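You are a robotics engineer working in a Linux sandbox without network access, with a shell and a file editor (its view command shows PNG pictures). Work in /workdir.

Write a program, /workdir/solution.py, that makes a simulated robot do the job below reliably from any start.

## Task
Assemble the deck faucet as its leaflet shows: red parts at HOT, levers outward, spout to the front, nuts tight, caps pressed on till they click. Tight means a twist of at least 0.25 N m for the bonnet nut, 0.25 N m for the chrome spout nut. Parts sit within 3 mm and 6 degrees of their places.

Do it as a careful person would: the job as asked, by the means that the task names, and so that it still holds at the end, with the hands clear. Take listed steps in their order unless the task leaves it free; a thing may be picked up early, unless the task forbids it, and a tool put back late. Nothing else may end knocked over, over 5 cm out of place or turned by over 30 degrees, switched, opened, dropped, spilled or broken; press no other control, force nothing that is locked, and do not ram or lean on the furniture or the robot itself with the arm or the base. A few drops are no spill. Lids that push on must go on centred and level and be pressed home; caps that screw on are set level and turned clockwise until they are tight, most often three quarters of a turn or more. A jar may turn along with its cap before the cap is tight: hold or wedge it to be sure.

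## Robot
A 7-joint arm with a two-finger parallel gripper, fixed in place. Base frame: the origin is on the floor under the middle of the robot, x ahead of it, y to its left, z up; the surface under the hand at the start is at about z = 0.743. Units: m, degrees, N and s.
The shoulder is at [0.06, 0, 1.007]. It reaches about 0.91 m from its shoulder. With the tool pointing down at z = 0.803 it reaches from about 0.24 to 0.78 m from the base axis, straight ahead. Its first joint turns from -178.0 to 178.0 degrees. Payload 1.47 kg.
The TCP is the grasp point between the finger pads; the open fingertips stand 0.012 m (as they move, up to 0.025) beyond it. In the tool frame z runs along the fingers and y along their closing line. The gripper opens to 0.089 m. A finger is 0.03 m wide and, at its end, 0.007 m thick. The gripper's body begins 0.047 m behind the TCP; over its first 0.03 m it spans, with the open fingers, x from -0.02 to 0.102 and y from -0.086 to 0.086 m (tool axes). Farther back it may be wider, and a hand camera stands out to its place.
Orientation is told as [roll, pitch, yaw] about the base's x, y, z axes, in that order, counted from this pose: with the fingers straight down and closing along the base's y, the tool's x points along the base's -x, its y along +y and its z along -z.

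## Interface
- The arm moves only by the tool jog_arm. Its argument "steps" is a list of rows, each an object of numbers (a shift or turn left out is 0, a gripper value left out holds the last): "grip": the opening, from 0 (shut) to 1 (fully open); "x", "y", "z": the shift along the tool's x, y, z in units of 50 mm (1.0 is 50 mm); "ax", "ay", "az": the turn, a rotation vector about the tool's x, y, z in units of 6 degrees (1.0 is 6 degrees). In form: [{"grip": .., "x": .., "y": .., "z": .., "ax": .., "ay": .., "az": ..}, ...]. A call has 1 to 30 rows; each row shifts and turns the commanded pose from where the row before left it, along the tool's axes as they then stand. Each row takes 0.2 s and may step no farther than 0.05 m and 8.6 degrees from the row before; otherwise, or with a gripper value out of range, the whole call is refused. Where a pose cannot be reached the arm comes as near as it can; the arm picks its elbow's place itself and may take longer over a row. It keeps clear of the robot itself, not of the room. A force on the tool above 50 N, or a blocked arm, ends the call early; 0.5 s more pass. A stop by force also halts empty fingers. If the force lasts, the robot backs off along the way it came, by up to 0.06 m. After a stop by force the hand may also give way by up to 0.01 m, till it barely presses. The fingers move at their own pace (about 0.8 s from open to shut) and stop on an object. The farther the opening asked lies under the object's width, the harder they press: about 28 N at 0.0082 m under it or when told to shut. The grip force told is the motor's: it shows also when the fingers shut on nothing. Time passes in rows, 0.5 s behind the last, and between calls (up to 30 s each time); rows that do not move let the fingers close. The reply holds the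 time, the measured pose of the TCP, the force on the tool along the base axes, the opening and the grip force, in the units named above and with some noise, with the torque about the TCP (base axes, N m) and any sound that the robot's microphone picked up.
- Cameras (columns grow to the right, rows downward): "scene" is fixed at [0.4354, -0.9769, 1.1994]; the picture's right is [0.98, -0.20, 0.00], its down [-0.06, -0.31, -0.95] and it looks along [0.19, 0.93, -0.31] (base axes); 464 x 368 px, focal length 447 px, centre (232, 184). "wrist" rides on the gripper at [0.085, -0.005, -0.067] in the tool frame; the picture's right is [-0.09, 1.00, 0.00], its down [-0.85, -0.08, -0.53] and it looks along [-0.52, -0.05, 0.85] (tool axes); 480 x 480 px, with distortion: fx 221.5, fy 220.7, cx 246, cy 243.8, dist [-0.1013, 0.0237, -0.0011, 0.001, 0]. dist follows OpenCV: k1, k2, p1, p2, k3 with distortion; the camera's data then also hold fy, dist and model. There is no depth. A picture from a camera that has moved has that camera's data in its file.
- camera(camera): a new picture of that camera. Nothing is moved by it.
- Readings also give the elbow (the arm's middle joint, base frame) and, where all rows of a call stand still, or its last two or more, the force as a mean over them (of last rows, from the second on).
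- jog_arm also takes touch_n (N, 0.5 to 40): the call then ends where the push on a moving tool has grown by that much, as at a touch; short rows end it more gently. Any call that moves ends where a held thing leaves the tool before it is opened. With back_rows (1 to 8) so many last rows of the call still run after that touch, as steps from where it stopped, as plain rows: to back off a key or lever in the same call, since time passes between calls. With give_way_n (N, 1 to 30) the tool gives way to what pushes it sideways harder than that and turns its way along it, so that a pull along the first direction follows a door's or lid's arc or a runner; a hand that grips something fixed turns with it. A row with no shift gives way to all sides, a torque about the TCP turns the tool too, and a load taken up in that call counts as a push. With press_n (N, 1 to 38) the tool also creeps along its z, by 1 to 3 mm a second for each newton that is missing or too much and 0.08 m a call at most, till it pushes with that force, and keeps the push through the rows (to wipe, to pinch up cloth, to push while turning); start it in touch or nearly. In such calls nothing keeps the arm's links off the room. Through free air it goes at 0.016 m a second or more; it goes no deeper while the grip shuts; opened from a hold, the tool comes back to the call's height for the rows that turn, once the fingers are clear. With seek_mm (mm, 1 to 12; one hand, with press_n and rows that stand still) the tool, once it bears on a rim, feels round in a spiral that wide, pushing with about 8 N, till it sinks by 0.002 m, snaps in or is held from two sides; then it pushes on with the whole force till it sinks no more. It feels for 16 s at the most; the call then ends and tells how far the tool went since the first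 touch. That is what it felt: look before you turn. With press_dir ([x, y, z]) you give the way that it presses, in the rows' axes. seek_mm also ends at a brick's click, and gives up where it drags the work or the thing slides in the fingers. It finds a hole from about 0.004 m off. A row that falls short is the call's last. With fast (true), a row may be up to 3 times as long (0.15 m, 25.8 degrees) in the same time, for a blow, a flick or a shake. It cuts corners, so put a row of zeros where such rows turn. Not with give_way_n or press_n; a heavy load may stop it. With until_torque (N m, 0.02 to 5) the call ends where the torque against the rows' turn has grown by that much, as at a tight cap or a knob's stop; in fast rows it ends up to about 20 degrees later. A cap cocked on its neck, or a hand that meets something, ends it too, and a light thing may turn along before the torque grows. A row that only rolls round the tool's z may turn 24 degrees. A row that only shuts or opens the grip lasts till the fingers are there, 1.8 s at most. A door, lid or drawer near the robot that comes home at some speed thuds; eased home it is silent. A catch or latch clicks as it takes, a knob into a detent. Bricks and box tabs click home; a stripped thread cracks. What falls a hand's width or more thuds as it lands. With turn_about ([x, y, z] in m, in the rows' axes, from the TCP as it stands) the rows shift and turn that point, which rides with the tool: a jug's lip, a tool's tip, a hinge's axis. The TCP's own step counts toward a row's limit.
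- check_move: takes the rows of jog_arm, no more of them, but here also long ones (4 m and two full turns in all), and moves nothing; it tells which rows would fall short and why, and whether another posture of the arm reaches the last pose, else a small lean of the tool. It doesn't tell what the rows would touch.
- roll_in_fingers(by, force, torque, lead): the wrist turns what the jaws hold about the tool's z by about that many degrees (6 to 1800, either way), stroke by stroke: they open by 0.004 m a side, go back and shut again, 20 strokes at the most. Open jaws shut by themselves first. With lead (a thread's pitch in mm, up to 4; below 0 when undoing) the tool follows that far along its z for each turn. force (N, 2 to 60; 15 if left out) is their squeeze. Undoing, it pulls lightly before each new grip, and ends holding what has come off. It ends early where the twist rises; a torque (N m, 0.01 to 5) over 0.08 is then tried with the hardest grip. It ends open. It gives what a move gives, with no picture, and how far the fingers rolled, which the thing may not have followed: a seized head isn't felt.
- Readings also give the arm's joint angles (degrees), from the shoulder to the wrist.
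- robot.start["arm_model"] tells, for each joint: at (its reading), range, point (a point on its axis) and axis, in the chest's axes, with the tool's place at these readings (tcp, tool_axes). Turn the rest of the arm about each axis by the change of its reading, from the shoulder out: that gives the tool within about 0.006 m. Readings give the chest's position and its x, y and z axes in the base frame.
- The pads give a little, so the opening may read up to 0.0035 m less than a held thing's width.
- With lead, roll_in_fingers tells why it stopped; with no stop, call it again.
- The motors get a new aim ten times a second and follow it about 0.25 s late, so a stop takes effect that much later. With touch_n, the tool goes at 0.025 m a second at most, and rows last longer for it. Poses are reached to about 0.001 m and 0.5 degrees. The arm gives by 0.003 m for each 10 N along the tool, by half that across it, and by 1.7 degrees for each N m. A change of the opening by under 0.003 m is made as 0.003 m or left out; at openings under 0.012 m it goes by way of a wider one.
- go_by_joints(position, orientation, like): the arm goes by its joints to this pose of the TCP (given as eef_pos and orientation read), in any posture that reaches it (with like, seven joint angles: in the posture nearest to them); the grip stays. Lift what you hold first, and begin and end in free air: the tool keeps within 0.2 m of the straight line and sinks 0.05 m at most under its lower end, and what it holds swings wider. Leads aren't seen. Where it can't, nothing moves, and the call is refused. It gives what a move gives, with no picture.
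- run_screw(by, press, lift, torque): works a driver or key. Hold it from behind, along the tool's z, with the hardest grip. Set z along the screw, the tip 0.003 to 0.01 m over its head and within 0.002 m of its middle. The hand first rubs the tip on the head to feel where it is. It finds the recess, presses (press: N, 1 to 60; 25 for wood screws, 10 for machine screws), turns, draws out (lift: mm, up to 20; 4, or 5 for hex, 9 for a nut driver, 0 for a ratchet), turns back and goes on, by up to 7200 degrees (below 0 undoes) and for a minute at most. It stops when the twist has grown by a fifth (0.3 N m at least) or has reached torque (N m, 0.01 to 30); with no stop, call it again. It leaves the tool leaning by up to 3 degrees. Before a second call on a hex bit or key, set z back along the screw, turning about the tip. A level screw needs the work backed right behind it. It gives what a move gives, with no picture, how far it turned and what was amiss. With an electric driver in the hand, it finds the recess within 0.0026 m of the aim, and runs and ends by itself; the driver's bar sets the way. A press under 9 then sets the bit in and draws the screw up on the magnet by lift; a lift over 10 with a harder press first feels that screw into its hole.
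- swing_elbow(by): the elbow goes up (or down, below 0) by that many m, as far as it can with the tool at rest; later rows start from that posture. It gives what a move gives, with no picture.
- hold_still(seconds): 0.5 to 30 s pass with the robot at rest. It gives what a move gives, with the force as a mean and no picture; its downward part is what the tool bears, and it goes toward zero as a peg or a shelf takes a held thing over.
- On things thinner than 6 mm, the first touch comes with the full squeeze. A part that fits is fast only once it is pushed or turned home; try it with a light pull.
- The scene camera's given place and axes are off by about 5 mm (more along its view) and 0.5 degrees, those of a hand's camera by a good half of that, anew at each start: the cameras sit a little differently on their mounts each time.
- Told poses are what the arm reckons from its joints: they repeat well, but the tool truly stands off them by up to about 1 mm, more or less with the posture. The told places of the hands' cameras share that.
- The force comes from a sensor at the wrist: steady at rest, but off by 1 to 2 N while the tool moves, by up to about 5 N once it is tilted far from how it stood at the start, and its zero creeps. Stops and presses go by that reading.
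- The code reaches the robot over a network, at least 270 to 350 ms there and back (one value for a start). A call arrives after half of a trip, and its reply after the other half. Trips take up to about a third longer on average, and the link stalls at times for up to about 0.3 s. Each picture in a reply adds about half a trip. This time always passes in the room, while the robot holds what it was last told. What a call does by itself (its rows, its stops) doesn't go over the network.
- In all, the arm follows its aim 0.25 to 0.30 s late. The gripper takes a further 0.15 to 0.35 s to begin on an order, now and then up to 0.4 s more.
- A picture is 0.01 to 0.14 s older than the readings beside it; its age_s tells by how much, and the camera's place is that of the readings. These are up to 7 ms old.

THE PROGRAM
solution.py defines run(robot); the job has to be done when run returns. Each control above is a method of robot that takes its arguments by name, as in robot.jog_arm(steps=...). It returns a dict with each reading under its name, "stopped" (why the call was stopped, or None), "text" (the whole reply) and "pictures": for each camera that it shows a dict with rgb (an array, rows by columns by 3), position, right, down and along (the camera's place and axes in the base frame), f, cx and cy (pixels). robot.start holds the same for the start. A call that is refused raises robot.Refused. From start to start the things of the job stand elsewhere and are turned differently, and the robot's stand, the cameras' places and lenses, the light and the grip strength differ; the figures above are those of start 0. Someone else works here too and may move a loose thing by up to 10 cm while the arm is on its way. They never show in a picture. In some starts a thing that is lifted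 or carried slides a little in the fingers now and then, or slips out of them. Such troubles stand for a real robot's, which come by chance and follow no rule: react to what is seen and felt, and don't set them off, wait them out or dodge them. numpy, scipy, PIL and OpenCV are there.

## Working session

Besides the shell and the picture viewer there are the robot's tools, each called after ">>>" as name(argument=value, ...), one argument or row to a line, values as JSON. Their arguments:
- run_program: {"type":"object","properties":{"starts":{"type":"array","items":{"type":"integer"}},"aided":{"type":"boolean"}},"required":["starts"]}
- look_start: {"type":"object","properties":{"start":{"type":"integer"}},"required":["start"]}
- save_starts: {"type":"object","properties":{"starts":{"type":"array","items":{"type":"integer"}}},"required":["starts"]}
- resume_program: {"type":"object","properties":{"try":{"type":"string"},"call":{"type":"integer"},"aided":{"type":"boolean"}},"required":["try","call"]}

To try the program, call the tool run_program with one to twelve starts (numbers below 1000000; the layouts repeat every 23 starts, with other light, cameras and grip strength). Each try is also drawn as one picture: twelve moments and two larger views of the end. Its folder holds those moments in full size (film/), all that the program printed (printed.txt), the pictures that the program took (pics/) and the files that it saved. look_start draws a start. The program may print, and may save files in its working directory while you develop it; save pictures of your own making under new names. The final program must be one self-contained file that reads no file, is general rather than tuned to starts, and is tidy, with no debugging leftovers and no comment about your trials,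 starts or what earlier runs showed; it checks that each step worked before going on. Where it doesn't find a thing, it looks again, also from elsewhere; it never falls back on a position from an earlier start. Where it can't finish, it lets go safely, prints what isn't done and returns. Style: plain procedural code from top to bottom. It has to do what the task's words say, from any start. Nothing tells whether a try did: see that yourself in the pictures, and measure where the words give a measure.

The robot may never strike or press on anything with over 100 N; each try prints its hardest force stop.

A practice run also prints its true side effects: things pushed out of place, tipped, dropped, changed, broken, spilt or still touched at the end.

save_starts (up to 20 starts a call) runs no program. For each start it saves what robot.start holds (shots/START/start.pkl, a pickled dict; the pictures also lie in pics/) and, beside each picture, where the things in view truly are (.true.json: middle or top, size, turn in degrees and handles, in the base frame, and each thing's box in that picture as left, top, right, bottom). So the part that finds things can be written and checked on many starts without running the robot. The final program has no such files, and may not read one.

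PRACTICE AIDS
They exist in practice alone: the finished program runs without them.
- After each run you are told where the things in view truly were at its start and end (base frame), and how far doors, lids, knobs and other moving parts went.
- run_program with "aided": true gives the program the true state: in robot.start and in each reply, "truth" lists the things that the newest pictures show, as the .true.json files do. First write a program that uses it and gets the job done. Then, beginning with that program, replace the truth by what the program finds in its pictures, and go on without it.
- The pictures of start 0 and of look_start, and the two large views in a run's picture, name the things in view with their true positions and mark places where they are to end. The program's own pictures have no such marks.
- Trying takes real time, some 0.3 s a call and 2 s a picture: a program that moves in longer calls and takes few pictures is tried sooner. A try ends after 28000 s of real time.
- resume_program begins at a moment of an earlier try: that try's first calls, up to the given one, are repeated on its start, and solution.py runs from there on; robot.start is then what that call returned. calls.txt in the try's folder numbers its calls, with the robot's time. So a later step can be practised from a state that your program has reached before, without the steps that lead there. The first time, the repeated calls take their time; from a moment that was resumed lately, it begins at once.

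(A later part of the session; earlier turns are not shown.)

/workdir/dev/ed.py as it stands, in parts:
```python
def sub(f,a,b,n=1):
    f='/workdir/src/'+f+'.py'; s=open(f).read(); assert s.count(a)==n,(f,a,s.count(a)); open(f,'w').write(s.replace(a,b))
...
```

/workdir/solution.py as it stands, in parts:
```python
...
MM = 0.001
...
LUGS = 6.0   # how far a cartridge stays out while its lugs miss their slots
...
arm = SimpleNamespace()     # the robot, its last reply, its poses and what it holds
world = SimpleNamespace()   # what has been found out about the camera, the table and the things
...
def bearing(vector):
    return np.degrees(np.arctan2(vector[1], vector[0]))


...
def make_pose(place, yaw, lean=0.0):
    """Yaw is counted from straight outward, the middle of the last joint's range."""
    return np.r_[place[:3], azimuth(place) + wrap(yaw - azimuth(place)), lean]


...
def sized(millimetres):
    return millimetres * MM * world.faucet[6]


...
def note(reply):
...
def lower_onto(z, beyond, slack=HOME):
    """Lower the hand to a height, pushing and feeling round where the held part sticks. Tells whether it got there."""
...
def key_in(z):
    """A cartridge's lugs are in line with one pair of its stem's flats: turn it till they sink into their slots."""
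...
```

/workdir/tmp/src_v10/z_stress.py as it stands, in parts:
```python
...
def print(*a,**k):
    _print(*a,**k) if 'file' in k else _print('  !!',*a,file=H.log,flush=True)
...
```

```bash
cd /workdir && sed -n 1,140p solution.py
```

```text
"""Assemble the deck faucet with the hand camera and the sense of touch.

Places are in m and angles in degrees. The shapes of things are in mm at size 1;
the size of the set is measured on the faucet.
"""
from types import SimpleNamespace

import cv2
import numpy as np
from scipy.spatial.transform import Rotation

MM = 0.001
UP = np.array([0.0, 0.0, 1.0])
FULL_OPENING = 0.0887
STILL = {"x": 0.0}
READING_ZERO = np.diag([-1.0, 1.0, -1.0])
TABLE_ROUGHLY = 0.743

# The faucet's frame: x to its back, y to HOT, z up from the deck that it is mounted on.
DECK_HEIGHT = 0.06
DECK = (-45, 45, -150, 150, 0, -16, 0)
PLATE = (0, 0, -101, 101, 28, 0, 17)
DECK_FEET = [(-42, 42, y - 22, y + 22, 0, -60, -16) for y in (-127, 0, 127)]
CRADLE_PLACE, CRADLE_HEIGHT = (-0.12, 0.0, -DECK_HEIGHT), 12.0   # the spout waits on a cradle
CRADLE = [(-21, 21, -90, 93, 0, 0, 14), (0, 0, 70, 70, 10, 0, 37), (-16, 16, -86, -54, 0, 0, 17)]   # board, peg, rest
PEG = (0, 68, CRADLE_HEIGHT)
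SPOUT_SAG = -2   # its tilt when it is off the peg
SITES = {"HOT": 101.0, "COLD": -101.0, "the post": 0.0}
LABEL_TOP, SOCKET_TOP, STEM_TOP, POST_TOP = 14.3, 32.4, 73.6, 96.0

# Each kind of part: material, the width that is gripped, the fingertips' height over its foot,
# and the corners of its section as radius and height.
SHAPES = {
    "seat": ("black", 20.0, 8.5, [(4.7, 0), (10, 0), (10, 16), (4.7, 16)]),
    "cartridge": ("brass", 9.0, 33.0, [(0, 0), (10, 0), (10, 15.5), (13, 15.5), (13, 20), (8.7, 20), (8.7, 31),
                                       (3, 31), (3, 53.4), (0, 53.4)]),
    "bonnet nut": ("brass", 39.7, 3.0, [(15.3, 0), (19.6, 0), (19.6, 14.9), (9.4, 14.9), (9.4, 11.5), (15.3, 11.5)]),
    "cover": ("chrome", 48.6, 10.0, [(20.8, 0), (24.7, 0), (22.9, 29.8), (9.7, 31.6), (9.7, 28.5), (20, 27)]),
    "lever": ("chrome", 26.6, 3.0, [(0, 0), (13.3, 0), (13.3, 16), (0, 16)]),
    "button": (None, 21.9, 2.5, [(3.6, 0), (11, 0), (10.7, 11), (0, 12.6), (0, 8), (3.6, 8)]),
    "ring": ("white", 35.8, 1.8, [(11, 0), (17.9, 0), (17.9, 7.9), (11, 7.9)]),
    "spout": ("chrome", 16.0, 10.0, [(11.2, 0), (17.9, 0), (17.9, 33), (11.2, 33)]),
    "spout nut": ("chrome", 35.8, 2.5, [(9.1, 0), (17.2, 0), (17.2, 12), (9.1, 12)]),
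    "cap": ("black", 26.7, 2.0, [(10, 0), (13.4, 0), (13.2, 11.5), (0, 15.9), (0, 11), (10, 10)]),
}
# What is not round: x from and to, half width at these, z from and to, rise along x, and whether it is solid.
BARS = {
    "cartridge": [(-4.5, 4.5, 4.5, 4.5, 31, 46.8, 0, True)],
    "lever": [(12, 65, 5, 7, 0, 10, 0, True), (-4.8, 4.8, 4.8, 4.8, 0, 16, 0, False)],
    "spout": [(16, 145, 7.5, 7.5, 15, 23, 19, True)],
}
COLLAR = (20, 31)   # the coloured stretch of a cartridge
LUGS = 6.0   # how far a cartridge stays out while its lugs miss their slots
# How a part can lie when it has toppled: tilt and roll.
TOPPLED = {"seat": [(0, 90)], "cartridge": [(0, 106)], "lever": [(-6, 90), (-6, -90), (-5, 180)]}
TOPPLED.update({kind: [(0, 90), (0, 180)] for kind in ("bonnet nut", "cover", "button", "cap")})
# A toppled part is gripped along its x, at its middle unless told here: the point and the width.
TOPPLED_GRIPS = {"cartridge": ((0, 0, 16), 26.0), "lever": ((26, 0, 6), 78.9)}
# Logarithms of brightness, redness and yellowness, against the leaflet's paper.
TONES = {"black": (-0.85, -0.03, -0.08), "brass": (-0.38, 0.13, 0.53), "chrome": (-0.33, -0.02, -0.04),
         "white": (0.19, -0.02, -0.02), "red button": (-0.64, 0.79, 0.44), "blue button": (-0.47, -0.4, -0.67),
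         "red cartridge": (-0.72, 0.7, 0.42), "blue cartridge": (-0.68, -0.38, -0.7)}
TONE_WEIGHTS = (0.4, 1.2, 1.0)
SPOUT_GRIP = 40.0   # from the hub along the tube, near the centre of mass
# How far the hand leans and stands aside. A part that needs an odd grasp is first moved to a better place.
PLAIN_GRASP = [(0, 0)]
ODD_GRASPS = [(lean, aside * MM) for lean in (0, 5) for aside in (-4, 4, -8, 8, -11, 11)]
ODD_GRASPS += [(lean, 0) for lean in (*range(10, 66, 5), -10, -20)]
SWING = (64, -37)   # the leans between which the hand can swing close over the table

# The leaflet's steps: part, site, and the height of the part's foot when it has been set on.
STEPS = [
    ("seat", "HOT", 4.0), ("seat", "COLD", 4.0),
    ("red cartridge", "HOT", 19.5), ("blue cartridge", "COLD", 19.5),
    ("bonnet nut", "HOT", 32.7), ("bonnet nut", "COLD", 32.7),
    ("cover", "HOT", 16.0), ("cover", "COLD", 16.0),
    ("lever", "HOT", 49.3), ("lever", "COLD", 49.3),
    ("red button", "HOT", 66.8), ("blue button", "COLD", 66.8),
    ("ring", "the post", 24.0), ("spout", "the post", 32.0), ("ring", "the post", 65.3),
    ("spout nut", "the post", 84.0), ("cap", "the post", 87.0),
]
THREADS = {"bonnet nut": (1.4, 5.0), "spout nut": (1.55, 11.0)}   # pitch and travel
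TIGHT = 0.38   # N m
HOME = 4.2 * MM   # a part that catches on its way stays more than this too high

arm = SimpleNamespace()     # the robot, its last reply, its poses and what it holds
world = SimpleNamespace()   # what has been found out about the camera, the table and the things


class Failed(Exception):
    """Something did not work, and may be tried again."""


class Stuck(Exception):
    """The job cannot be finished."""


# ---------------------------------------------------------------- geometry
# A pose of the tool is x, y, z, yaw and lean. A placing of a thing is x, y, z, yaw, tilt, roll and size.

def heading(angle):
    angle = np.radians(angle)
    return np.stack([np.cos(angle), np.sin(angle), 0 * angle], -1)


def bearing(vector):
    return np.degrees(np.arctan2(vector[1], vector[0]))


def wrap(angle, period=360):
    return (angle + period / 2) % period - period / 2


def apart(one, other):
    return np.linalg.norm(one[..., :2] - other[..., :2], axis=-1)


def azimuth(point):
    return bearing(point[:2] - arm.shoulder[:2])


def polar(angle, distance, z):
    return np.r_[(arm.shoulder + distance * heading(angle))[:2], z]


def frame(yaw, tilt=0.0, roll=0.0):
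    """Rows: the axes of a thing whose x points to yaw and rises by tilt, and that is rolled about it."""
    (c, s, _), (cr, sr, _) = heading(tilt), heading(roll)
    side, top = heading(yaw + 90), c * UP - s * heading(yaw)
    return np.array([c * heading(yaw) + s * UP, cr * side + sr * top, cr * top - sr * side])


def tool_axes(pose):
    """Columns: the tool's axes. The camera is on the side of yaw, and the fingers lean out to that side."""
    return frame(pose[3], pose[4]).T * [1, -1, -1]


def make_pose(place, yaw, lean=0.0):
    """Yaw is counted from straight outward, the middle of the last joint's range."""
    return np.r_[place[:3], azimuth(place) + wrap(yaw - azimuth(place)), lean]
```

```bash
cd /workdir && grep -n "^def note" -A135 solution.py
```

```text
295:def note(reply):
296-    arm.reply = reply
297-    arm.at = np.array(reply["eef_pos"])
298-    arm.axes = Rotation.from_euler("xyz", reply["orientation"], degrees=True).as_matrix() @ READING_ZERO
299-    arm.opening = reply["opening"]
300-    arm.clicked |= "snap" in reply["text"]
301-    return reply
302-
303-
304-def trust_reading(share=1.0):
305-    """Rows count from the commanded pose, which is not told: draw its estimate to the measured one."""
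306-    arm.aim = arm.aim + share * (arm.at - arm.aim)
307-    turn = Rotation.from_matrix(arm.aim_axes.T @ arm.axes).as_rotvec()
308-    arm.aim_axes = arm.aim_axes @ Rotation.from_rotvec(share * turn).as_matrix()
309-
310-
311-def rows_to(pose, step=0.048, turn_step=8.4):
312-    shift = pose[:3] - arm.aim
313-    turn = Rotation.from_matrix(arm.aim_axes.T @ tool_axes(pose)).as_rotvec()
314-    count = int(max(np.linalg.norm(shift) / step, np.degrees(np.linalg.norm(turn)) / turn_step)) + 1
315-    rows = []
316-    for _ in range(count):
317-        values = np.r_[shift @ arm.aim_axes / 0.05, np.degrees(turn) / 6] / count
318-        rows.append(dict(zip(("x", "y", "z", "ax", "ay", "az"), values.tolist())))
319-        arm.aim_axes = arm.aim_axes @ Rotation.from_rotvec(turn / count).as_matrix()
320-    arm.aim, arm.pose = pose[:3].copy(), pose.copy()
321-    return rows
322-
323-
324-def grip_row(opening):
325-    return {"grip": float(np.clip(opening / FULL_OPENING, 0, 1))}
326-
327-
328-def jog(rows, **options):
329-    """Run the rows and tell why they were stopped, if they were."""
330-    for first in range(0, len(rows), 30):
331-        stopped = note(arm.robot.jog_arm(steps=rows[first:first + 30], **options))["stopped"]
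332-        if stopped:
333-            break
334-    if stopped or np.linalg.norm(arm.at - arm.aim) > 1.5 * MM:
335-        trust_reading()
336-        yaw = bearing(arm.axes[:, 1]) + 90
337-        arm.pose = make_pose(arm.at, yaw, np.degrees(np.arctan2(arm.axes[2, 0], -arm.axes[2, 2])))
338-    else:
339-        trust_reading(0.25)
340-    if arm.held and ("left the tool" in str(stopped) or arm.opening < 0.5 * sized(arm.held.width)):
341-        part, arm.held = arm.held, None
342-        part.placing = held_placing(arm.pose)
343-        world.upset.add(part.name)
344-        raise Failed(f"the {part.name} slipped out of the fingers")
345-    return stopped
346-
347-
348-def move(pose):
349-    """A short straight move through free air."""
350-    if jog(rows_to(pose) + [STILL]):
351-        raise Failed(f"a move was stopped: {arm.reply['stopped']}")
352-
353-
354-def feel_towards(pose, step=2 * MM):
355-    return jog(rows_to(pose, step) + [STILL], touch_n=3.5)
356-
357-
358-def set_grip(opening):
359-    jog([grip_row(opening), STILL])
360-
361-
362-def travel(goal, opening=None, slack=0.02):
363-    """Up, across and down. What is held is carried no higher than it has to be."""
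364-    level = max((min if arm.held else max)(arm.pose[2], goal[2]), world.table + 0.1 * (not arm.held))
365-    if arm.held:
366-        level = max(level, world.table + 0.02 + arm.pose[2] - extremes(arm.held, held_placing(arm.pose))[:, 2].min())
367-    start, end = (raised(pose, level - pose[2]) for pose in (arm.pose, goal))
368-    across = [start] + leg(start, end)
369-    lifts = np.zeros(len(across))
370-    for _ in range(25):
371-        poses = [within_reach(raised(pose, lift), 0.004) for pose, lift in zip(across, lifts)]
372-        blocked = clearances(poses, max(arm.opening, opening or 0), solids_but(), arm.held) < 0.018
373-        if not blocked.any():
374-            break
375-        lifts += 0.012 * blocked
376-        lifts = np.minimum(np.maximum.accumulate(lifts), np.maximum.accumulate(lifts[::-1])[::-1])
377-    poses = [within_reach(raised(pose, lifts[max(k - 1, 0):k + 2].max()), 0.004) for k, pose in enumerate(across)]
378-    up, across, down = ([row for pose in stretch for row in rows_to(pose)] + [STILL]
379-                        for stretch in (leg(arm.pose, poses[0]), poses[1:], leg(poses[-1], goal)))
380-    if opening is not None:
381-        across[0].update(grip_row(opening))
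382-    if jog(up + across + down):
383-        raise Failed(f"a move was stopped: {arm.reply['stopped']}")
384-    if np.linalg.norm(arm.at - goal[:3]) > slack:
385-        raise Failed("the arm did not get where it was sent")
386-
387-
388-def straighten(pose):
389-    """Go to a pose by the joints, ending with the elbow up and the wrist untwisted."""
390-    angles = Rotation.from_matrix(tool_axes(pose) @ READING_ZERO).as_euler("xyz", degrees=True)
391-    posture = [float(azimuth(pose)), -10, 0, 90, 0, 80, 0]
392-    note(arm.robot.go_by_joints(position=pose[:3].tolist(), orientation=angles.tolist(), like=posture))
393-    trust_reading()
394-    move(pose)
395-
396-
397-def lookout(angle, distance=0.58, lean=12, turn=0):
398-    return make_pose(polar(angle, distance, world.table + 0.36), angle + turn, lean)
399-
400-
401-def untwist(limit):
402-    """The elbow and the wrist wander in the course of many moves: bring them back, high over the table."""
403-    joints = arm.reply["joint angles"]
404-    if max(abs(joints[2]), abs(joints[4])) > limit or joints[5] < 0:
405-        travel(lookout(azimuth(arm.pose), 0.5, arm.pose[4]), slack=0.1)
406-        straighten(lookout(azimuth(arm.pose), 0.5, 0))
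407-
408-
409-# ---------------------------------------------------------------- the hand camera
410-
411-def blur(image, sigma):
412-    return cv2.GaussianBlur(np.float32(image), (0, 0), sigma)
413-
414-
415-def sample(image, pixels):
416-    flat = pixels.reshape(-1, pixels.shape[-2], 2).astype(np.float32)
417-    return cv2.remap(image, flat, None, cv2.INTER_LINEAR).reshape(pixels.shape[:-1] + image.shape[2:])
418-
419-
420-def peaks(score, least, gap):
421-    found = np.argwhere((score > least) & (score >= cv2.dilate(score, np.ones((gap, gap)))))
422-    return sorted(map(tuple, found), key=lambda cell: -score[cell])
423-
424-
425-def eye(view):
426-    return view.place + view.axes @ world.mount[:3]
427-
428-
429-def project(view, points):
430-    axes = view.axes @ cv2.Rodrigues(world.mount[3:])[0]
```

```bash
cd /workdir && cp tmp/final_3.py solution.py && cat > dev/h511.py <<'E'

import sys
_jog = jog
def jog(rows, **options):
    s = _jog(rows, **options)
    r = arm.reply
    T = [t for t in r.get("truth") or [] if "blue valve" in t["name"]]
    S = [t for t in r.get("truth") or [] if "seat" in t["name"] and t["centre"][1] < -0.2]
    print(sys._getframe(1).f_code.co_name[:6], {k: v for k, v in options.items() if k != "press_dir"}, r["eef_pos"], r["orientation"], r["contact_force"], r["torque"][2], str(s)[:12],
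          T and (T[0]["centre"], T[0]["yaw"], T[0]["tilt"]), S and S[0]["centre"][2], file=LOG, flush=True)
    return s
def run(robot):
    global LOG
    LOG = open("log.txt", "w")
    arm.robot, arm.held, arm.clicked = robot, None, False
    note(robot.start)
    arm.aim, arm.aim_axes = arm.at, arm.axes
    arm.shoulder = np.array([0.06, 0, 1.007])
    world.faucet = np.array([0.649, -0.182, 0.8, -8, 0, 0, 1.013])
    arm.pose = make_pose(arm.at, bearing(arm.axes[:, 1]) + 90, np.degrees(np.arctan2(arm.axes[2, 0], -arm.axes[2, 2])))
    robot.camera(camera="wrist")
    z = 0.8812
    print(lower_onto(z, 3 * MM, sized(LUGS + 2)), key_in(z))
    robot.camera(camera="wrist")
E
cat dev/h511.py >> solution.py
```

```text
(no output)
```

>>> resume_program(
  try="072_start511",
  call=231,
  aided=true,
)

```text
start 511: the program ran to its end; ended at 572 s after 11 calls; force stops 0; side effects: faucet cold cartridge is still touched; picture: runs/074_start511/film.png
truly, at the start (base frame, m): rubber valve seat middle [0.501, 0.026, 0.748], turned -92.0 degrees; red valve cartridge middle [0.625, -0.367, 0.767], turned -74.0 degrees; chrome valve cover middle [0.734, 0.037, 0.756], turned -97.0 degrees; faucet lever middle [0.782, 0.216, 0.748], turned -10.0 degrees; white bearing ring middle [0.58, -0.031, 0.744], turned -92.0 degrees; rubber valve seat middle [0.572, -0.3, 0.748], turned -119.0 degrees; blue valve cartridge middle [0.65, 0.118, 0.767], turned -126.0 degrees; chrome valve cover middle [0.672, -0.46, 0.756], turned -141.0 degrees; faucet lever middle [0.619, -0.626, 0.748], turned 17.0 degrees; white bearing ring middle [0.467, -0.254, 0.744], turned -76.0 degrees; swing spout middle [0.521, -0.162, 0.775], turned -16.0 degrees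; bonnet nut middle [0.678, 0.018, 0.747], turned -114.0 degrees; red index button middle [0.481, -0.406, 0.746], turned -74.0 degrees; bonnet nut middle [0.586, -0.421, 0.747], turned -83.0 degrees; blue index button middle [0.47, 0.081, 0.746], turned -138.0 degrees; chrome spout nut middle [0.755, 0.162, 0.746], turned -83.0 degrees
truly, at the end (base frame, m): red valve cartridge middle [0.662, -0.081, 0.847], turned 82.0 degrees; chrome valve cover middle [0.734, 0.037, 0.756], turned -97.0 degrees; faucet lever middle [0.577, 0.164, 0.748], turned -8.0 degrees; white bearing ring middle [0.58, -0.031, 0.744], turned -92.0 degrees; blue valve cartridge middle [0.635, -0.282, 0.847], turned -98.0 degrees; chrome valve cover middle [0.382, -0.43, 0.756], turned -158.0 degrees; faucet lever middle [0.424, -0.562, 0.748], turned 8.0 degrees; white bearing ring middle [0.467, -0.254, 0.744], turned -76.0 degrees; swing spout middle [0.521, -0.162, 0.775], turned -16.0 degrees; bonnet nut middle [0.639, 0.039, 0.747], turned -111.0 degrees; red index button middle [0.481, -0.406, 0.746], turned -74.0 degrees; bonnet nut middle [0.586, -0.421, 0.747], turned -83.0 degrees; blue index button middle [0.47, 0.081, 0.746], turned -138.0 degrees; chrome spout nut middle [0.653, 0.238, 0.746], turned -76.0 degrees; black dome cap middle [0.482, -0.507, 0.748], turned -142.0 degrees; faucet leaflet middle [0.871, -0.208, 0.875], turned -101.0 degrees
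True True
```

```bash
cd /workdir && cp tmp/final_3.py solution.py; cat runs/074_start511/log.txt
```

```text
feel_t {'touch_n': 3.5} [0.6361, -0.2833, 0.8915] [0.0, -0.2, 172.3] [0.9, -0.5, -0.6] 0.01 stopped in r ([0.635, -0.283, 0.857], 172.0, 0) 0.812
lower_ {'press_n': 9} [0.6365, -0.283, 0.887] [0.1, -0.1, 172.3] [-3.3, 1.4, 6.9] 0.0 None ([0.636, -0.283, 0.853], 172.0, 0) 0.812
feel_t {'touch_n': 3.5} [0.6365, -0.283, 0.8871] [0.0, -0.2, 172.3] [-0.1, -0.1, 0.0] 0.01 stopped in r ([0.636, -0.283, 0.853], 172.0, 0) 0.812
turn_h {'until_torque': 0.13} [0.6365, -0.283, 0.8871] [0.0, -0.2, 172.3] [-0.1, 0.1, 0.1] 0.01 None ([0.636, -0.283, 0.853], 172.0, 0) 0.812
press {'press_n': 9} [0.6362, -0.2827, 0.8871] [0.2, 0.2, 172.3] [0.2, -0.5, 8.5] 0.02 None ([0.635, -0.283, 0.853], 172.0, 0) 0.812
press {'press_n': 1} [0.6363, -0.2831, 0.887] [-0.1, 0.0, 172.3] [0.1, -0.1, 0.4] 0.03 None ([0.635, -0.283, 0.853], 172.0, 0) 0.812
turn_h {'until_torque': 0.13} [0.6361, -0.2825, 0.887] [0.0, -0.2, -97.6] [-0.2, -0.3, 0.1] 0.06 None ([0.635, -0.283, 0.853], -98.0, 0) 0.812
press {'press_n': 9} [0.6351, -0.2823, 0.8811] [0.5, 0.0, -97.6] [2.8, -0.7, 6.0] 0.0 None ([0.635, -0.282, 0.847], -98.0, 0) 0.812
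press {'press_n': 1} [0.635, -0.2823, 0.8811] [0.3, 0.1, -97.6] [3.3, -1.2, -0.9] 0.01 None ([0.635, -0.282, 0.847], -98.0, 0) 0.812
```

```bash
cd /workdir && cat > solution.py <<'E'
def run(robot):
    r = robot.start
    print(r["eef_pos"], r["orientation"], r["contact_force"], r["opening"], r["text"][-400:] if "spiral" in r["text"] or "seek" in r["text"] else r["stopped"])
    r = robot.camera(camera="wrist")
    for t in r.get("truth") or []:
        if "blue valve" in t["name"] or "seat" in t["name"]:
            print(t["name"], t["centre"], t["yaw"], t["tilt"])
E
```

```text
(no output)
```

>>> resume_program(
  try="072_start511",
  call=233,
  aided=true,
)

```text
start 511: the program ran to its end; ended at 553 s after 1 calls; force stops 0; side effects: faucet cold cartridge is still touched; picture: runs/075_start511/film.png
truly, at the start (base frame, m): rubber valve seat middle [0.501, 0.026, 0.748], turned -92.0 degrees; red valve cartridge middle [0.625, -0.367, 0.767], turned -74.0 degrees; chrome valve cover middle [0.734, 0.037, 0.756], turned -97.0 degrees; faucet lever middle [0.782, 0.216, 0.748], turned -10.0 degrees; white bearing ring middle [0.58, -0.031, 0.744], turned -92.0 degrees; rubber valve seat middle [0.572, -0.3, 0.748], turned -119.0 degrees; blue valve cartridge middle [0.65, 0.118, 0.767], turned -126.0 degrees; chrome valve cover middle [0.672, -0.46, 0.756], turned -141.0 degrees; faucet lever middle [0.619, -0.626, 0.748], turned 17.0 degrees; white bearing ring middle [0.467, -0.254, 0.744], turned -76.0 degrees; swing spout middle [0.521, -0.162, 0.775], turned -16.0 degrees; bonnet nut middle [0.678, 0.018, 0.747], turned -114.0 degrees; red index button middle [0.481, -0.406, 0.746], turned -74.0 degrees; bonnet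 nut middle [0.586, -0.421, 0.747], turned -83.0 degrees; blue index button middle [0.47, 0.081, 0.746], turned -138.0 degrees; chrome spout nut middle [0.755, 0.162, 0.746], turned -83.0 degrees
truly, at the end (base frame, m): red valve cartridge middle [0.662, -0.081, 0.847], turned 82.0 degrees; chrome valve cover middle [0.734, 0.037, 0.756], turned -97.0 degrees; faucet lever middle [0.577, 0.164, 0.748], turned -8.0 degrees; white bearing ring middle [0.58, -0.031, 0.744], turned -92.0 degrees; blue valve cartridge middle [0.636, -0.283, 0.853], turned 172.0 degrees; chrome valve cover middle [0.382, -0.43, 0.756], turned -158.0 degrees; faucet lever middle [0.424, -0.562, 0.748], turned 8.0 degrees; white bearing ring middle [0.467, -0.254, 0.744], turned -76.0 degrees; swing spout middle [0.521, -0.162, 0.775], turned -16.0 degrees; bonnet nut middle [0.639, 0.039, 0.747], turned -111.0 degrees; red index button middle [0.481, -0.406, 0.746], turned -74.0 degrees; bonnet nut middle [0.586, -0.421, 0.747], turned -83.0 degrees; blue index button middle [0.47, 0.081, 0.746], turned -138.0 degrees; chrome spout nut middle [0.653, 0.238, 0.746], turned -76.0 degrees; black dome cap middle [0.482, -0.507, 0.748], turned -142.0 degrees; faucet leaflet middle [0.871, -0.208, 0.875], turned -101.0 degrees
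[0.6367, -0.2831, 0.8869] [0.1, 0.0, 172.3] [-3.0, 1.2, 6.7] 0.0087 None
blue valve cartridge [0.636, -0.283, 0.853] 172.0 0
```

>>> resume_program(
  try="072_start511",
  call=241,
  aided=true,
)

```text
start 511: the program ran to its end; ended at 588 s after 1 calls; force stops 0; side effects: faucet cold cartridge is still touched; picture: runs/076_start511/film.png
truly, at the start (base frame, m): rubber valve seat middle [0.501, 0.026, 0.748], turned -92.0 degrees; red valve cartridge middle [0.625, -0.367, 0.767], turned -74.0 degrees; chrome valve cover middle [0.734, 0.037, 0.756], turned -97.0 degrees; faucet lever middle [0.782, 0.216, 0.748], turned -10.0 degrees; white bearing ring middle [0.58, -0.031, 0.744], turned -92.0 degrees; rubber valve seat middle [0.572, -0.3, 0.748], turned -119.0 degrees; blue valve cartridge middle [0.65, 0.118, 0.767], turned -126.0 degrees; chrome valve cover middle [0.672, -0.46, 0.756], turned -141.0 degrees; faucet lever middle [0.619, -0.626, 0.748], turned 17.0 degrees; white bearing ring middle [0.467, -0.254, 0.744], turned -76.0 degrees; swing spout middle [0.521, -0.162, 0.775], turned -16.0 degrees; bonnet nut middle [0.678, 0.018, 0.747], turned -114.0 degrees; red index button middle [0.481, -0.406, 0.746], turned -74.0 degrees; bonnet nut middle [0.586, -0.421, 0.747], turned -83.0 degrees; blue index button middle [0.47, 0.081, 0.746], turned -138.0 degrees; chrome spout nut middle [0.755, 0.162, 0.746], turned -83.0 degrees
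truly, at the end (base frame, m): red valve cartridge middle [0.662, -0.081, 0.847], turned 82.0 degrees; chrome valve cover middle [0.734, 0.037, 0.756], turned -97.0 degrees; faucet lever middle [0.577, 0.164, 0.748], turned -8.0 degrees; white bearing ring middle [0.58, -0.031, 0.744], turned -92.0 degrees; blue valve cartridge middle [0.634, -0.283, 0.852], turned -98.0 degrees; chrome valve cover middle [0.382, -0.43, 0.756], turned -158.0 degrees; faucet lever middle [0.424, -0.562, 0.748], turned 8.0 degrees; white bearing ring middle [0.467, -0.254, 0.744], turned -76.0 degrees; swing spout middle [0.521, -0.162, 0.775], turned -16.0 degrees; bonnet nut middle [0.639, 0.039, 0.747], turned -111.0 degrees; red index button middle [0.481, -0.406, 0.746], turned -74.0 degrees; bonnet nut middle [0.586, -0.421, 0.747], turned -83.0 degrees; blue index button middle [0.47, 0.081, 0.746], turned -138.0 degrees; chrome spout nut middle [0.653, 0.238, 0.746], turned -76.0 degrees; black dome cap middle [0.482, -0.507, 0.748], turned -142.0 degrees; faucet leaflet middle [0.871, -0.208, 0.875], turned -101.0 degrees
[0.6341, -0.2832, 0.8849] [0.9, 0.0, -97.3] [3.7, -1.5, 7.3] 0.0093 None
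blue valve cartridge [0.634, -0.283, 0.852] -98.0 3
```

```bash
cd /workdir && cp tmp/final_3.py solution.py
```

```text
(no output)
```

```bash
cd /workdir && cat dev/build.sh dev/ed.py; grep -n "SPOUT_SAG = \|\"spout\": 180\|^TIGHT" src/*
```

```text
#!/bin/bash
# usage: build.sh aided|dev|final
cd /workdir/src
case $1 in
aided) cat a_head.py b_move.py c_cam.py d_edge.py e_scene.py f_aided.py g_work.py z_dev.py > ../solution.py;;
dev) cat a_head.py b_move.py c_cam.py d_edge.py e_scene.py f_parts.py g_work.py z_dev.py > ../solution.py;;
topple) cat a_head.py b_move.py c_cam.py d_edge.py e_scene.py f_parts.py g_work.py z_dev.py z_topple.py > ../solution.py;;
stress) cat a_head.py b_move.py c_cam.py d_edge.py e_scene.py f_parts.py g_work.py z_dev.py z_stress.py > ../solution.py;;
final) cat a_head.py b_move.py c_cam.py d_edge.py e_scene.py f_parts.py g_work.py | grep -v DEBUG > ../solution.py;;
esac
def sub(f,a,b,n=1):
    f='/workdir/src/'+f+'.py'; s=open(f).read(); assert s.count(a)==n,(f,a,s.count(a)); open(f,'w').write(s.replace(a,b))
def func(f,name,new):
    """replace a whole top-level function"""
    import re
    f='/workdir/src/'+f+'.py'; s=open(f).read(); m=re.search(r'^def '+name+r'\(.*?(?=\n\n\n|\n\Z)',s,re.S|re.M); assert m,name
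    s=s[:m.start()]+new.strip('\n')+s[m.end():] if new.strip() else s[:m.start()-3]+s[m.end():]
    open(f,'w').write(s)
src/a_head.py:27:SPOUT_SAG = -2   # its tilt when it is off the peg
src/a_head.py:83:TIGHT = 0.38   # N m
src/g_work.py:313:    turn = {"lever": np.sign(SITES[site]) * 90, "spout": 180}.get(name, 0)
```

```bash
cd /workdir && python3 - <<'E'
exec(open('dev/ed.py').read())
sub('a_head','TIGHT = 0.38   # N m\n','TIGHT = 0.38   # N m\nSPOUT_DRAG = 1.3   # how far the spout turns along with its nut as that gets tight\n')
sub('g_work','"spout": 180}.get','"spout": 180 + SPOUT_DRAG}.get')
E
dev/build.sh final; diff tmp/final_3.py solution.py; cp solution.py tmp/final_4.py; cp -r src tmp/src_v11; python3 -c "import solution"
```

```text
83a84
> SPOUT_DRAG = 1.3   # how far the spout turns along with its nut as that gets tight
1346c1347
<     turn = {"lever": np.sign(SITES[site]) * 90, "spout": 180}.get(name, 0)
---
>     turn = {"lever": np.sign(SITES[site]) * 90, "spout": 180 + SPOUT_DRAG}.get(name, 0)
```

>>> run_program(
  starts=[516,517,518,519,520,521,522,529],
)

```text
start 516: the program ran to its end; ended at 1228 s after 512 calls; force stops 0; side effects: none; picture: runs/077_start516/film.png
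truly, at the start (base frame, m): rubber valve seat middle [0.661, 0.217, 0.747], turned -112.0 degrees; red valve cartridge middle [0.614, -0.265, 0.767], turned -92.0 degrees; chrome valve cover middle [0.631, 0.108, 0.755], turned -106.0 degrees; faucet lever middle [0.552, 0.289, 0.747], turned 27.0 degrees; white bearing ring middle [0.482, 0.069, 0.743], turned -91.0 degrees; rubber valve seat middle [0.562, -0.298, 0.747], turned -80.0 degrees; blue valve cartridge middle [0.684, 0.262, 0.767], turned -115.0 degrees; chrome valve cover middle [0.741, -0.347, 0.755], turned -87.0 degrees; faucet lever middle [0.779, -0.433, 0.747], turned 9.0 degrees; white bearing ring middle [0.526, -0.267, 0.743], turned -66.0 degrees; swing spout middle [0.532, -0.07, 0.776], turned 2.0 degrees; bonnet nut middle [0.601, 0.196, 0.746], turned -59.0 degrees; red index button middle [0.582, -0.41, 0.745], turned -108.0 degrees; bonnet nut middle [0.651, -0.405, 0.746], turned -101.0 degrees; blue index button middle [0.533, 0.234, 0.745], turned -128.0 degrees; chrome spout nut middle [0.779, 0.254, 0.745], turned -87.0 degrees
truly, at the end (base frame, m): chrome valve cover middle [0.649, 0.041, 0.833], turned -113.0 degrees; faucet lever middle [0.647, 0.069, 0.86], turned 92.0 degrees; white bearing ring middle [0.653, -0.067, 0.829], turned -100.0 degrees; chrome valve cover middle [0.657, -0.175, 0.833], turned -55.0 degrees; faucet lever middle [0.658, -0.202, 0.86], turned -88.0 degrees; white bearing ring middle [0.653, -0.067, 0.873], turned -38.0 degrees; swing spout middle [0.583, -0.071, 0.858], turned -88.0 degrees; red index button middle [0.648, 0.041, 0.876], turned -68.0 degrees; blue index button middle [0.657, -0.175, 0.876], turned -153.0 degrees; chrome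 spout nut middle [0.652, -0.067, 0.884], turned 162.0 degrees; black dome cap middle [0.652, -0.067, 0.9], turned -65.0 degrees; faucet leaflet middle [0.887, -0.061, 0.882], turned -91.0 degrees

start 517: the program ran to its end; ended at 1180 s after 499 calls; force stops 0; side effects: none; picture: runs/077_start517/film.png
truly, at the start (base frame, m): rubber valve seat middle [0.457, 0.034, 0.745], turned -96.0 degrees; red valve cartridge middle [0.654, -0.341, 0.764], turned -75.0 degrees; chrome valve cover middle [0.749, 0.131, 0.753], turned -83.0 degrees; faucet lever middle [0.685, 0.271, 0.745], turned -1.0 degrees; white bearing ring middle [0.519, -0.012, 0.741], turned -102.0 degrees; rubber valve seat middle [0.588, -0.366, 0.745], turned -89.0 degrees; blue valve cartridge middle [0.637, 0.221, 0.764], turned -180.0 degrees; chrome valve cover middle [0.771, -0.421, 0.753], turned -121.0 degrees; faucet lever middle [0.596, -0.504, 0.745], turned -14.0 degrees; white bearing ring middle [0.562, 0.057, 0.741], turned -103.0 degrees; swing spout middle [0.559, -0.119, 0.773], turned -3.0 degrees; bonnet nut middle [0.68, 0.109, 0.745], turned -102.0 degrees; red index button middle [0.487, -0.335, 0.744], turned -121.0 degrees; bonnet nut middle [0.659, -0.412, 0.745], turned -90.0 degrees; blue index button middle [0.481, -0.216, 0.744], turned -105.0 degrees; chrome spout nut middle [0.779, 0.202, 0.743], turned -83.0 degrees
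truly, at the end (base frame, m): chrome valve cover middle [0.684, -0.025, 0.829], turned -99.0 degrees; faucet lever middle [0.684, 0.002, 0.855], turned 86.0 degrees; white bearing ring middle [0.679, -0.126, 0.825], turned -91.0 degrees; chrome valve cover middle [0.675, -0.228, 0.829], turned -92.0 degrees; faucet lever middle [0.673, -0.254, 0.855], turned -93.0 degrees; white bearing ring middle [0.679, -0.126, 0.867], turned -114.0 degrees; swing spout middle [0.612, -0.124, 0.853], turned -92.0 degrees; red index button middle [0.683, -0.024, 0.87], turned -85.0 degrees; blue index button middle [0.674, -0.228, 0.87], turned -79.0 degrees; chrome spout nut middle [0.678, -0.126, 0.877], turned 16.0 degrees; black dome cap middle [0.678, -0.126, 0.892], turned -50.0 degrees; faucet leaflet middle [0.91, -0.13, 0.87], turned -93.0 degrees

start 518: the program ran to its end; ended at 1307 s after 537 calls; force stops 0; side effects: none; picture: runs/077_start518/film.png
truly, at the start (base frame, m): rubber valve seat middle [0.551, -0.112, 0.758], turned -127.0 degrees; red valve cartridge middle [0.441, -0.556, 0.778], turned -112.0 degrees; chrome valve cover middle [0.645, -0.173, 0.767], turned -151.0 degrees; faucet lever middle [0.796, -0.136, 0.758], turned -54.0 degrees; white bearing ring middle [0.554, -0.212, 0.754], turned -159.0 degrees; rubber valve seat middle [0.397, -0.529, 0.758], turned -88.0 degrees; blue valve cartridge middle [0.719, -0.118, 0.778], turned -168.0 degrees; chrome valve cover middle [0.412, -0.748, 0.767], turned -103.0 degrees; faucet lever middle [0.246, -0.681, 0.758], turned -4.0 degrees; white bearing ring middle [0.327, -0.302, 0.754], turned -168.0 degrees; swing spout middle [0.431, -0.34, 0.787], turned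 -31.0 degrees; bonnet nut middle [0.671, -0.3, 0.758], turned -117.0 degrees; red index button middle [0.307, -0.588, 0.756], turned -110.0 degrees; bonnet nut middle [0.368, -0.654, 0.758], turned -96.0 degrees; blue index button middle [0.51, -0.178, 0.756], turned -136.0 degrees; chrome spout nut middle [0.808, -0.3, 0.756], turned -114.0 degrees
truly, at the end (base frame, m): chrome valve cover middle [0.589, -0.313, 0.844], turned -166.0 degrees; faucet lever middle [0.603, -0.289, 0.871], turned 60.0 degrees; white bearing ring middle [0.533, -0.404, 0.84], turned 100.0 degrees; chrome valve cover middle [0.478, -0.497, 0.844], turned -79.0 degrees; faucet lever middle [0.463, -0.52, 0.871], turned -121.0 degrees; white bearing ring middle [0.533, -0.405, 0.884], turned -145.0 degrees; swing spout middle [0.473, -0.369, 0.869], turned -121.0 degrees; red index button middle [0.589, -0.313, 0.887], turned -75.0 degrees; blue index button middle [0.477, -0.496, 0.887], turned -146.0 degrees; chrome spout nut middle [0.533, -0.404, 0.895], turned 158.0 degrees; black dome cap middle [0.533, -0.404, 0.91], turned -99.0 degrees; faucet leaflet middle [0.7, -0.581, 0.887], turned -121.0 degrees

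start 519: the program ran to its end; ended at 1312 s after 551 calls; force stops 0; side effects: none; picture: runs/077_start519/film.png
truly, at the start (base frame, m): rubber valve seat middle [0.543, -0.271, 0.746], turned -73.0 degrees; red valve cartridge middle [0.583, -0.357, 0.766], turned -83.0 degrees; chrome valve cover middle [0.719, -0.001, 0.755], turned -82.0 degrees; faucet lever middle [0.597, 0.248, 0.746], turned -4.0 degrees; white bearing ring middle [0.423, -0.1, 0.742], turned -107.0 degrees; rubber valve seat middle [0.638, 0.036, 0.746], turned -87.0 degrees; blue valve cartridge middle [0.507, 0.127, 0.766], turned -88.0 degrees; chrome valve cover middle [0.735, -0.46, 0.755], turned -112.0 degrees; faucet lever middle [0.54, -0.501, 0.746], turned 10.0 degrees; white bearing ring middle [0.466, -0.326, 0.742], turned -88.0 degrees; swing spout middle [0.504, -0.136, 0.775], turned -3.0 degrees; bonnet nut middle [0.368, -0.274, 0.746], turned -94.0 degrees; red index button middle [0.412, -0.351, 0.745], turned -66.0 degrees; bonnet nut middle [0.602, -0.444, 0.746], turned -93.0 degrees; blue index button middle [0.641, 0.164, 0.745], turned -69.0 degrees; chrome spout nut middle [0.801, 0.114, 0.744], turned -97.0 degrees
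truly, at the end (base frame, m): chrome valve cover middle [0.629, -0.039, 0.831], turned -122.0 degrees; faucet lever middle [0.63, -0.013, 0.858], turned 87.0 degrees; white bearing ring middle [0.623, -0.144, 0.827], turned -88.0 degrees; chrome valve cover middle [0.618, -0.249, 0.831], turned -83.0 degrees; faucet lever middle [0.617, -0.275, 0.858], turned -93.0 degrees; white bearing ring middle [0.624, -0.144, 0.871], turned -50.0 degrees; swing spout middle [0.555, -0.142, 0.856], turned -92.0 degrees; red index button middle [0.628, -0.039, 0.873], turned -26.0 degrees; blue index button middle [0.618, -0.249, 0.873], turned -89.0 degrees; chrome spout nut middle [0.623, -0.144, 0.881], turned 31.0 degrees; black dome cap middle [0.623, -0.144, 0.896], turned -109.0 degrees; faucet leaflet middle [0.855, -0.194, 0.877], turned -92.0 degrees
Trying again: the seat slipped out of the fingers.
Trying again: the ring slipped out of the fingers.

start 520: the program ran to its end; ended at 1266 s after 558 calls; force stops 0; side effects: none; picture: runs/077_start520/film.png
truly, at the start (base frame, m): rubber valve seat middle [0.496, -0.211, 0.754], turned -151.0 degrees; red valve cartridge middle [0.604, -0.265, 0.771], turned -85.0 degrees; chrome valve cover middle [0.681, -0.301, 0.761], turned -131.0 degrees; faucet lever middle [0.697, -0.12, 0.754], turned -35.0 degrees; white bearing ring middle [0.504, -0.298, 0.75], turned -145.0 degrees; rubber valve seat middle [0.325, -0.667, 0.754], turned -110.0 degrees; blue valve cartridge middle [0.392, -0.617, 0.771], turned -136.0 degrees; chrome valve cover middle [0.388, -0.749, 0.761], turned -153.0 degrees; faucet lever middle [0.27, -0.807, 0.754], turned -42.0 degrees; white bearing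 ring middle [0.288, -0.499, 0.75], turned -154.0 degrees; swing spout middle [0.4, -0.403, 0.779], turned -36.0 degrees; bonnet nut middle [0.631, -0.404, 0.753], turned -94.0 degrees; red index button middle [0.255, -0.634, 0.752], turned -96.0 degrees; bonnet nut middle [0.227, -0.593, 0.753], turned -115.0 degrees; blue index button middle [0.53, -0.224, 0.752], turned -89.0 degrees; chrome spout nut middle [0.636, -0.186, 0.752], turned -117.0 degrees
truly, at the end (base frame, m): chrome valve cover middle [0.551, -0.399, 0.835], turned -141.0 degrees; faucet lever middle [0.565, -0.378, 0.859], turned 56.0 degrees; white bearing ring middle [0.496, -0.475, 0.831], turned -172.0 degrees; chrome valve cover middle [0.441, -0.551, 0.835], turned -124.0 degrees; faucet lever middle [0.427, -0.571, 0.859], turned -126.0 degrees; white bearing ring middle [0.496, -0.475, 0.87], turned -126.0 degrees; swing spout middle [0.446, -0.44, 0.857], turned -125.0 degrees; red index button middle [0.551, -0.398, 0.873], turned -57.0 degrees; blue index button middle [0.441, -0.551, 0.873], turned -99.0 degrees; chrome spout nut middle [0.496, -0.475, 0.88], turned 120.0 degrees; black dome cap middle [0.496, -0.475, 0.893], turned -87.0 degrees
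Trying again: the lever is no longer where it was.
Trying again: the lever is not where it was.
Trying again: the spout nut slipped out of the fingers.

start 521: the program ran to its end; ended at 1231 s after 516 calls; force stops 0; side effects: none; picture: runs/077_start521/film.png
truly, at the start (base frame, m): rubber valve seat middle [0.532, 0.231, 0.755], turned -102.0 degrees; red valve cartridge middle [0.701, 0.352, 0.774], turned -44.0 degrees; chrome valve cover middle [0.685, 0.203, 0.763], turned -52.0 degrees; faucet lever middle [0.727, 0.395, 0.755], turned -20.0 degrees; white bearing ring middle [0.471, 0.102, 0.751], turned -79.0 degrees; blue valve cartridge middle [0.64, -0.182, 0.774], turned -87.0 degrees; chrome valve cover middle [0.789, -0.301, 0.763], turned -59.0 degrees; faucet lever middle [0.639, -0.403, 0.755], turned 46.0 degrees; white bearing ring middle [0.583, -0.16, 0.751], turned -68.0 degrees; swing spout middle [0.559, -0.004, 0.782], turned 12.0 degrees; bonnet nut middle [0.585, 0.18, 0.755], turned -92.0 degrees; red index button middle [0.499, -0.152, 0.754], turned -111.0 degrees; bonnet nut middle [0.715, -0.29, 0.755], turned -96.0 degrees; blue index button middle [0.571, 0.314, 0.754], turned -106.0 degrees; chrome spout nut middle [0.638, -0.281, 0.753], turned -103.0 degrees; black dome cap middle [0.825, 0.302, 0.755], turned -86.0 degrees
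truly, at the end (base frame, m): chrome valve cover middle [0.662, 0.108, 0.838], turned -63.0 degrees; faucet lever middle [0.658, 0.133, 0.863], turned 97.0 degrees; white bearing ring middle [0.674, 0.009, 0.875], turned -86.0 degrees; chrome valve cover middle [0.687, -0.089, 0.838], turned -30.0 degrees; faucet lever middle [0.69, -0.114, 0.863], turned -83.0 degrees; white bearing ring middle [0.674, 0.009, 0.834], turned -41.0 degrees; swing spout middle [0.61, 0.0, 0.861], turned -82.0 degrees; red index button middle [0.661, 0.108, 0.878], turned -87.0 degrees; blue index button middle [0.686, -0.089, 0.878], turned -131.0 degrees; chrome spout nut middle [0.674, 0.009, 0.885], turned 15.0 degrees; black dome cap middle [0.674, 0.009, 0.9], turned -98.0 degrees

start 522: the program ran to its end; ended at 1155 s after 489 calls; force stops 0; side effects: none; picture: runs/077_start522/film.png
truly, at the start (base frame, m): rubber valve seat middle [0.54, 0.096, 0.746], turned -99.0 degrees; red valve cartridge middle [0.548, 0.217, 0.765], turned -81.0 degrees; chrome valve cover middle [0.677, 0.092, 0.754], turned -120.0 degrees; faucet lever middle [0.741, 0.217, 0.746], turned -13.0 degrees; white bearing ring middle [0.45, -0.009, 0.742], turned -72.0 degrees; rubber valve seat middle [0.445, -0.188, 0.746], turned -78.0 degrees; blue valve cartridge middle [0.584, -0.324, 0.765], turned -127.0 degrees; chrome valve cover middle [0.601, -0.501, 0.754], turned -77.0 degrees; faucet lever middle [0.692, -0.516, 0.746], turned -26.0 degrees; white bearing ring middle [0.535, -0.27, 0.742], turned -111.0 degrees; swing spout middle [0.52, -0.13, 0.774], turned -7.0 degrees; bonnet nut middle [0.726, -0.024, 0.745], turned -110.0 degrees; red index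 button middle [0.729, -0.38, 0.744], turned -95.0 degrees; bonnet nut middle [0.456, -0.341, 0.745], turned -88.0 degrees; blue index button middle [0.695, -0.337, 0.744], turned -139.0 degrees; chrome spout nut middle [0.742, 0.121, 0.744], turned -89.0 degrees
truly, at the end (base frame, m): chrome valve cover middle [0.653, -0.046, 0.83], turned -135.0 degrees; faucet lever middle [0.656, -0.02, 0.856], turned 82.0 degrees; white bearing ring middle [0.639, -0.148, 0.868], turned -79.0 degrees; chrome valve cover middle [0.627, -0.25, 0.83], turned -42.0 degrees; faucet lever middle [0.622, -0.275, 0.856], turned -97.0 degrees; white bearing ring middle [0.639, -0.148, 0.826], turned 69.0 degrees; swing spout middle [0.573, -0.14, 0.854], turned -97.0 degrees; red index button middle [0.652, -0.046, 0.871], turned -84.0 degrees; blue index button middle [0.626, -0.249, 0.871], turned -116.0 degrees; chrome spout nut middle [0.639, -0.147, 0.879], turned -139.0 degrees; black dome cap middle [0.639, -0.147, 0.894], turned -81.0 degrees; faucet leaflet middle [0.864, -0.158, 0.866], turned -97.0 degrees

start 529: the program ran to its end; ended at 1214 s after 494 calls; force stops 0; side effects: none; picture: runs/077_start529/film.png
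truly, at the start (base frame, m): rubber valve seat middle [0.52, 0.131, 0.751], turned -129.0 degrees; red valve cartridge middle [0.633, -0.301, 0.769], turned -86.0 degrees; chrome valve cover middle [0.72, 0.171, 0.759], turned -69.0 degrees; faucet lever middle [0.672, 0.382, 0.751], turned 19.0 degrees; white bearing ring middle [0.488, 0.096, 0.747], turned -87.0 degrees; rubber valve seat middle [0.661, 0.277, 0.751], turned -112.0 degrees; blue valve cartridge middle [0.601, 0.222, 0.769], turned -102.0 degrees; chrome valve cover middle [0.878, -0.267, 0.759], turned -99.0 degrees; faucet lever middle [0.806, -0.418, 0.751], turned 30.0 degrees; white bearing ring middle [0.549, -0.322, 0.747], turned -39.0 degrees; swing spout middle [0.55, -0.047, 0.778], turned 5.0 degrees; bonnet nut middle [0.615, 0.168, 0.75], turned -55.0 degrees; red index button middle [0.559, -0.214, 0.749], turned -90.0 degrees; bonnet nut middle [0.693, -0.356, 0.75], turned -75.0 degrees; blue index button middle [0.657, -0.242, 0.749], turned -104.0 degrees; chrome spout nut middle [0.839, -0.217, 0.749], turned -55.0 degrees
truly, at the end (base frame, m): chrome valve cover middle [0.662, 0.061, 0.835], turned -109.0 degrees; faucet lever middle [0.66, 0.087, 0.86], turned 94.0 degrees; white bearing ring middle [0.67, -0.039, 0.831], turned -101.0 degrees; chrome valve cover middle [0.679, -0.139, 0.835], turned -79.0 degrees; faucet lever middle [0.681, -0.166, 0.86], turned -85.0 degrees; white bearing ring middle [0.671, -0.039, 0.872], turned -2.0 degrees; swing spout middle [0.605, -0.045, 0.858], turned -86.0 degrees; red index button middle [0.662, 0.061, 0.875], turned -61.0 degrees; blue index button middle [0.678, -0.14, 0.875], turned -141.0 degrees; chrome spout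 nut middle [0.67, -0.039, 0.882], turned -55.0 degrees; black dome cap middle [0.67, -0.039, 0.897], turned -107.0 degrees; faucet leaflet middle [0.886, 0.052, 0.88], turned -83.0 degrees
```

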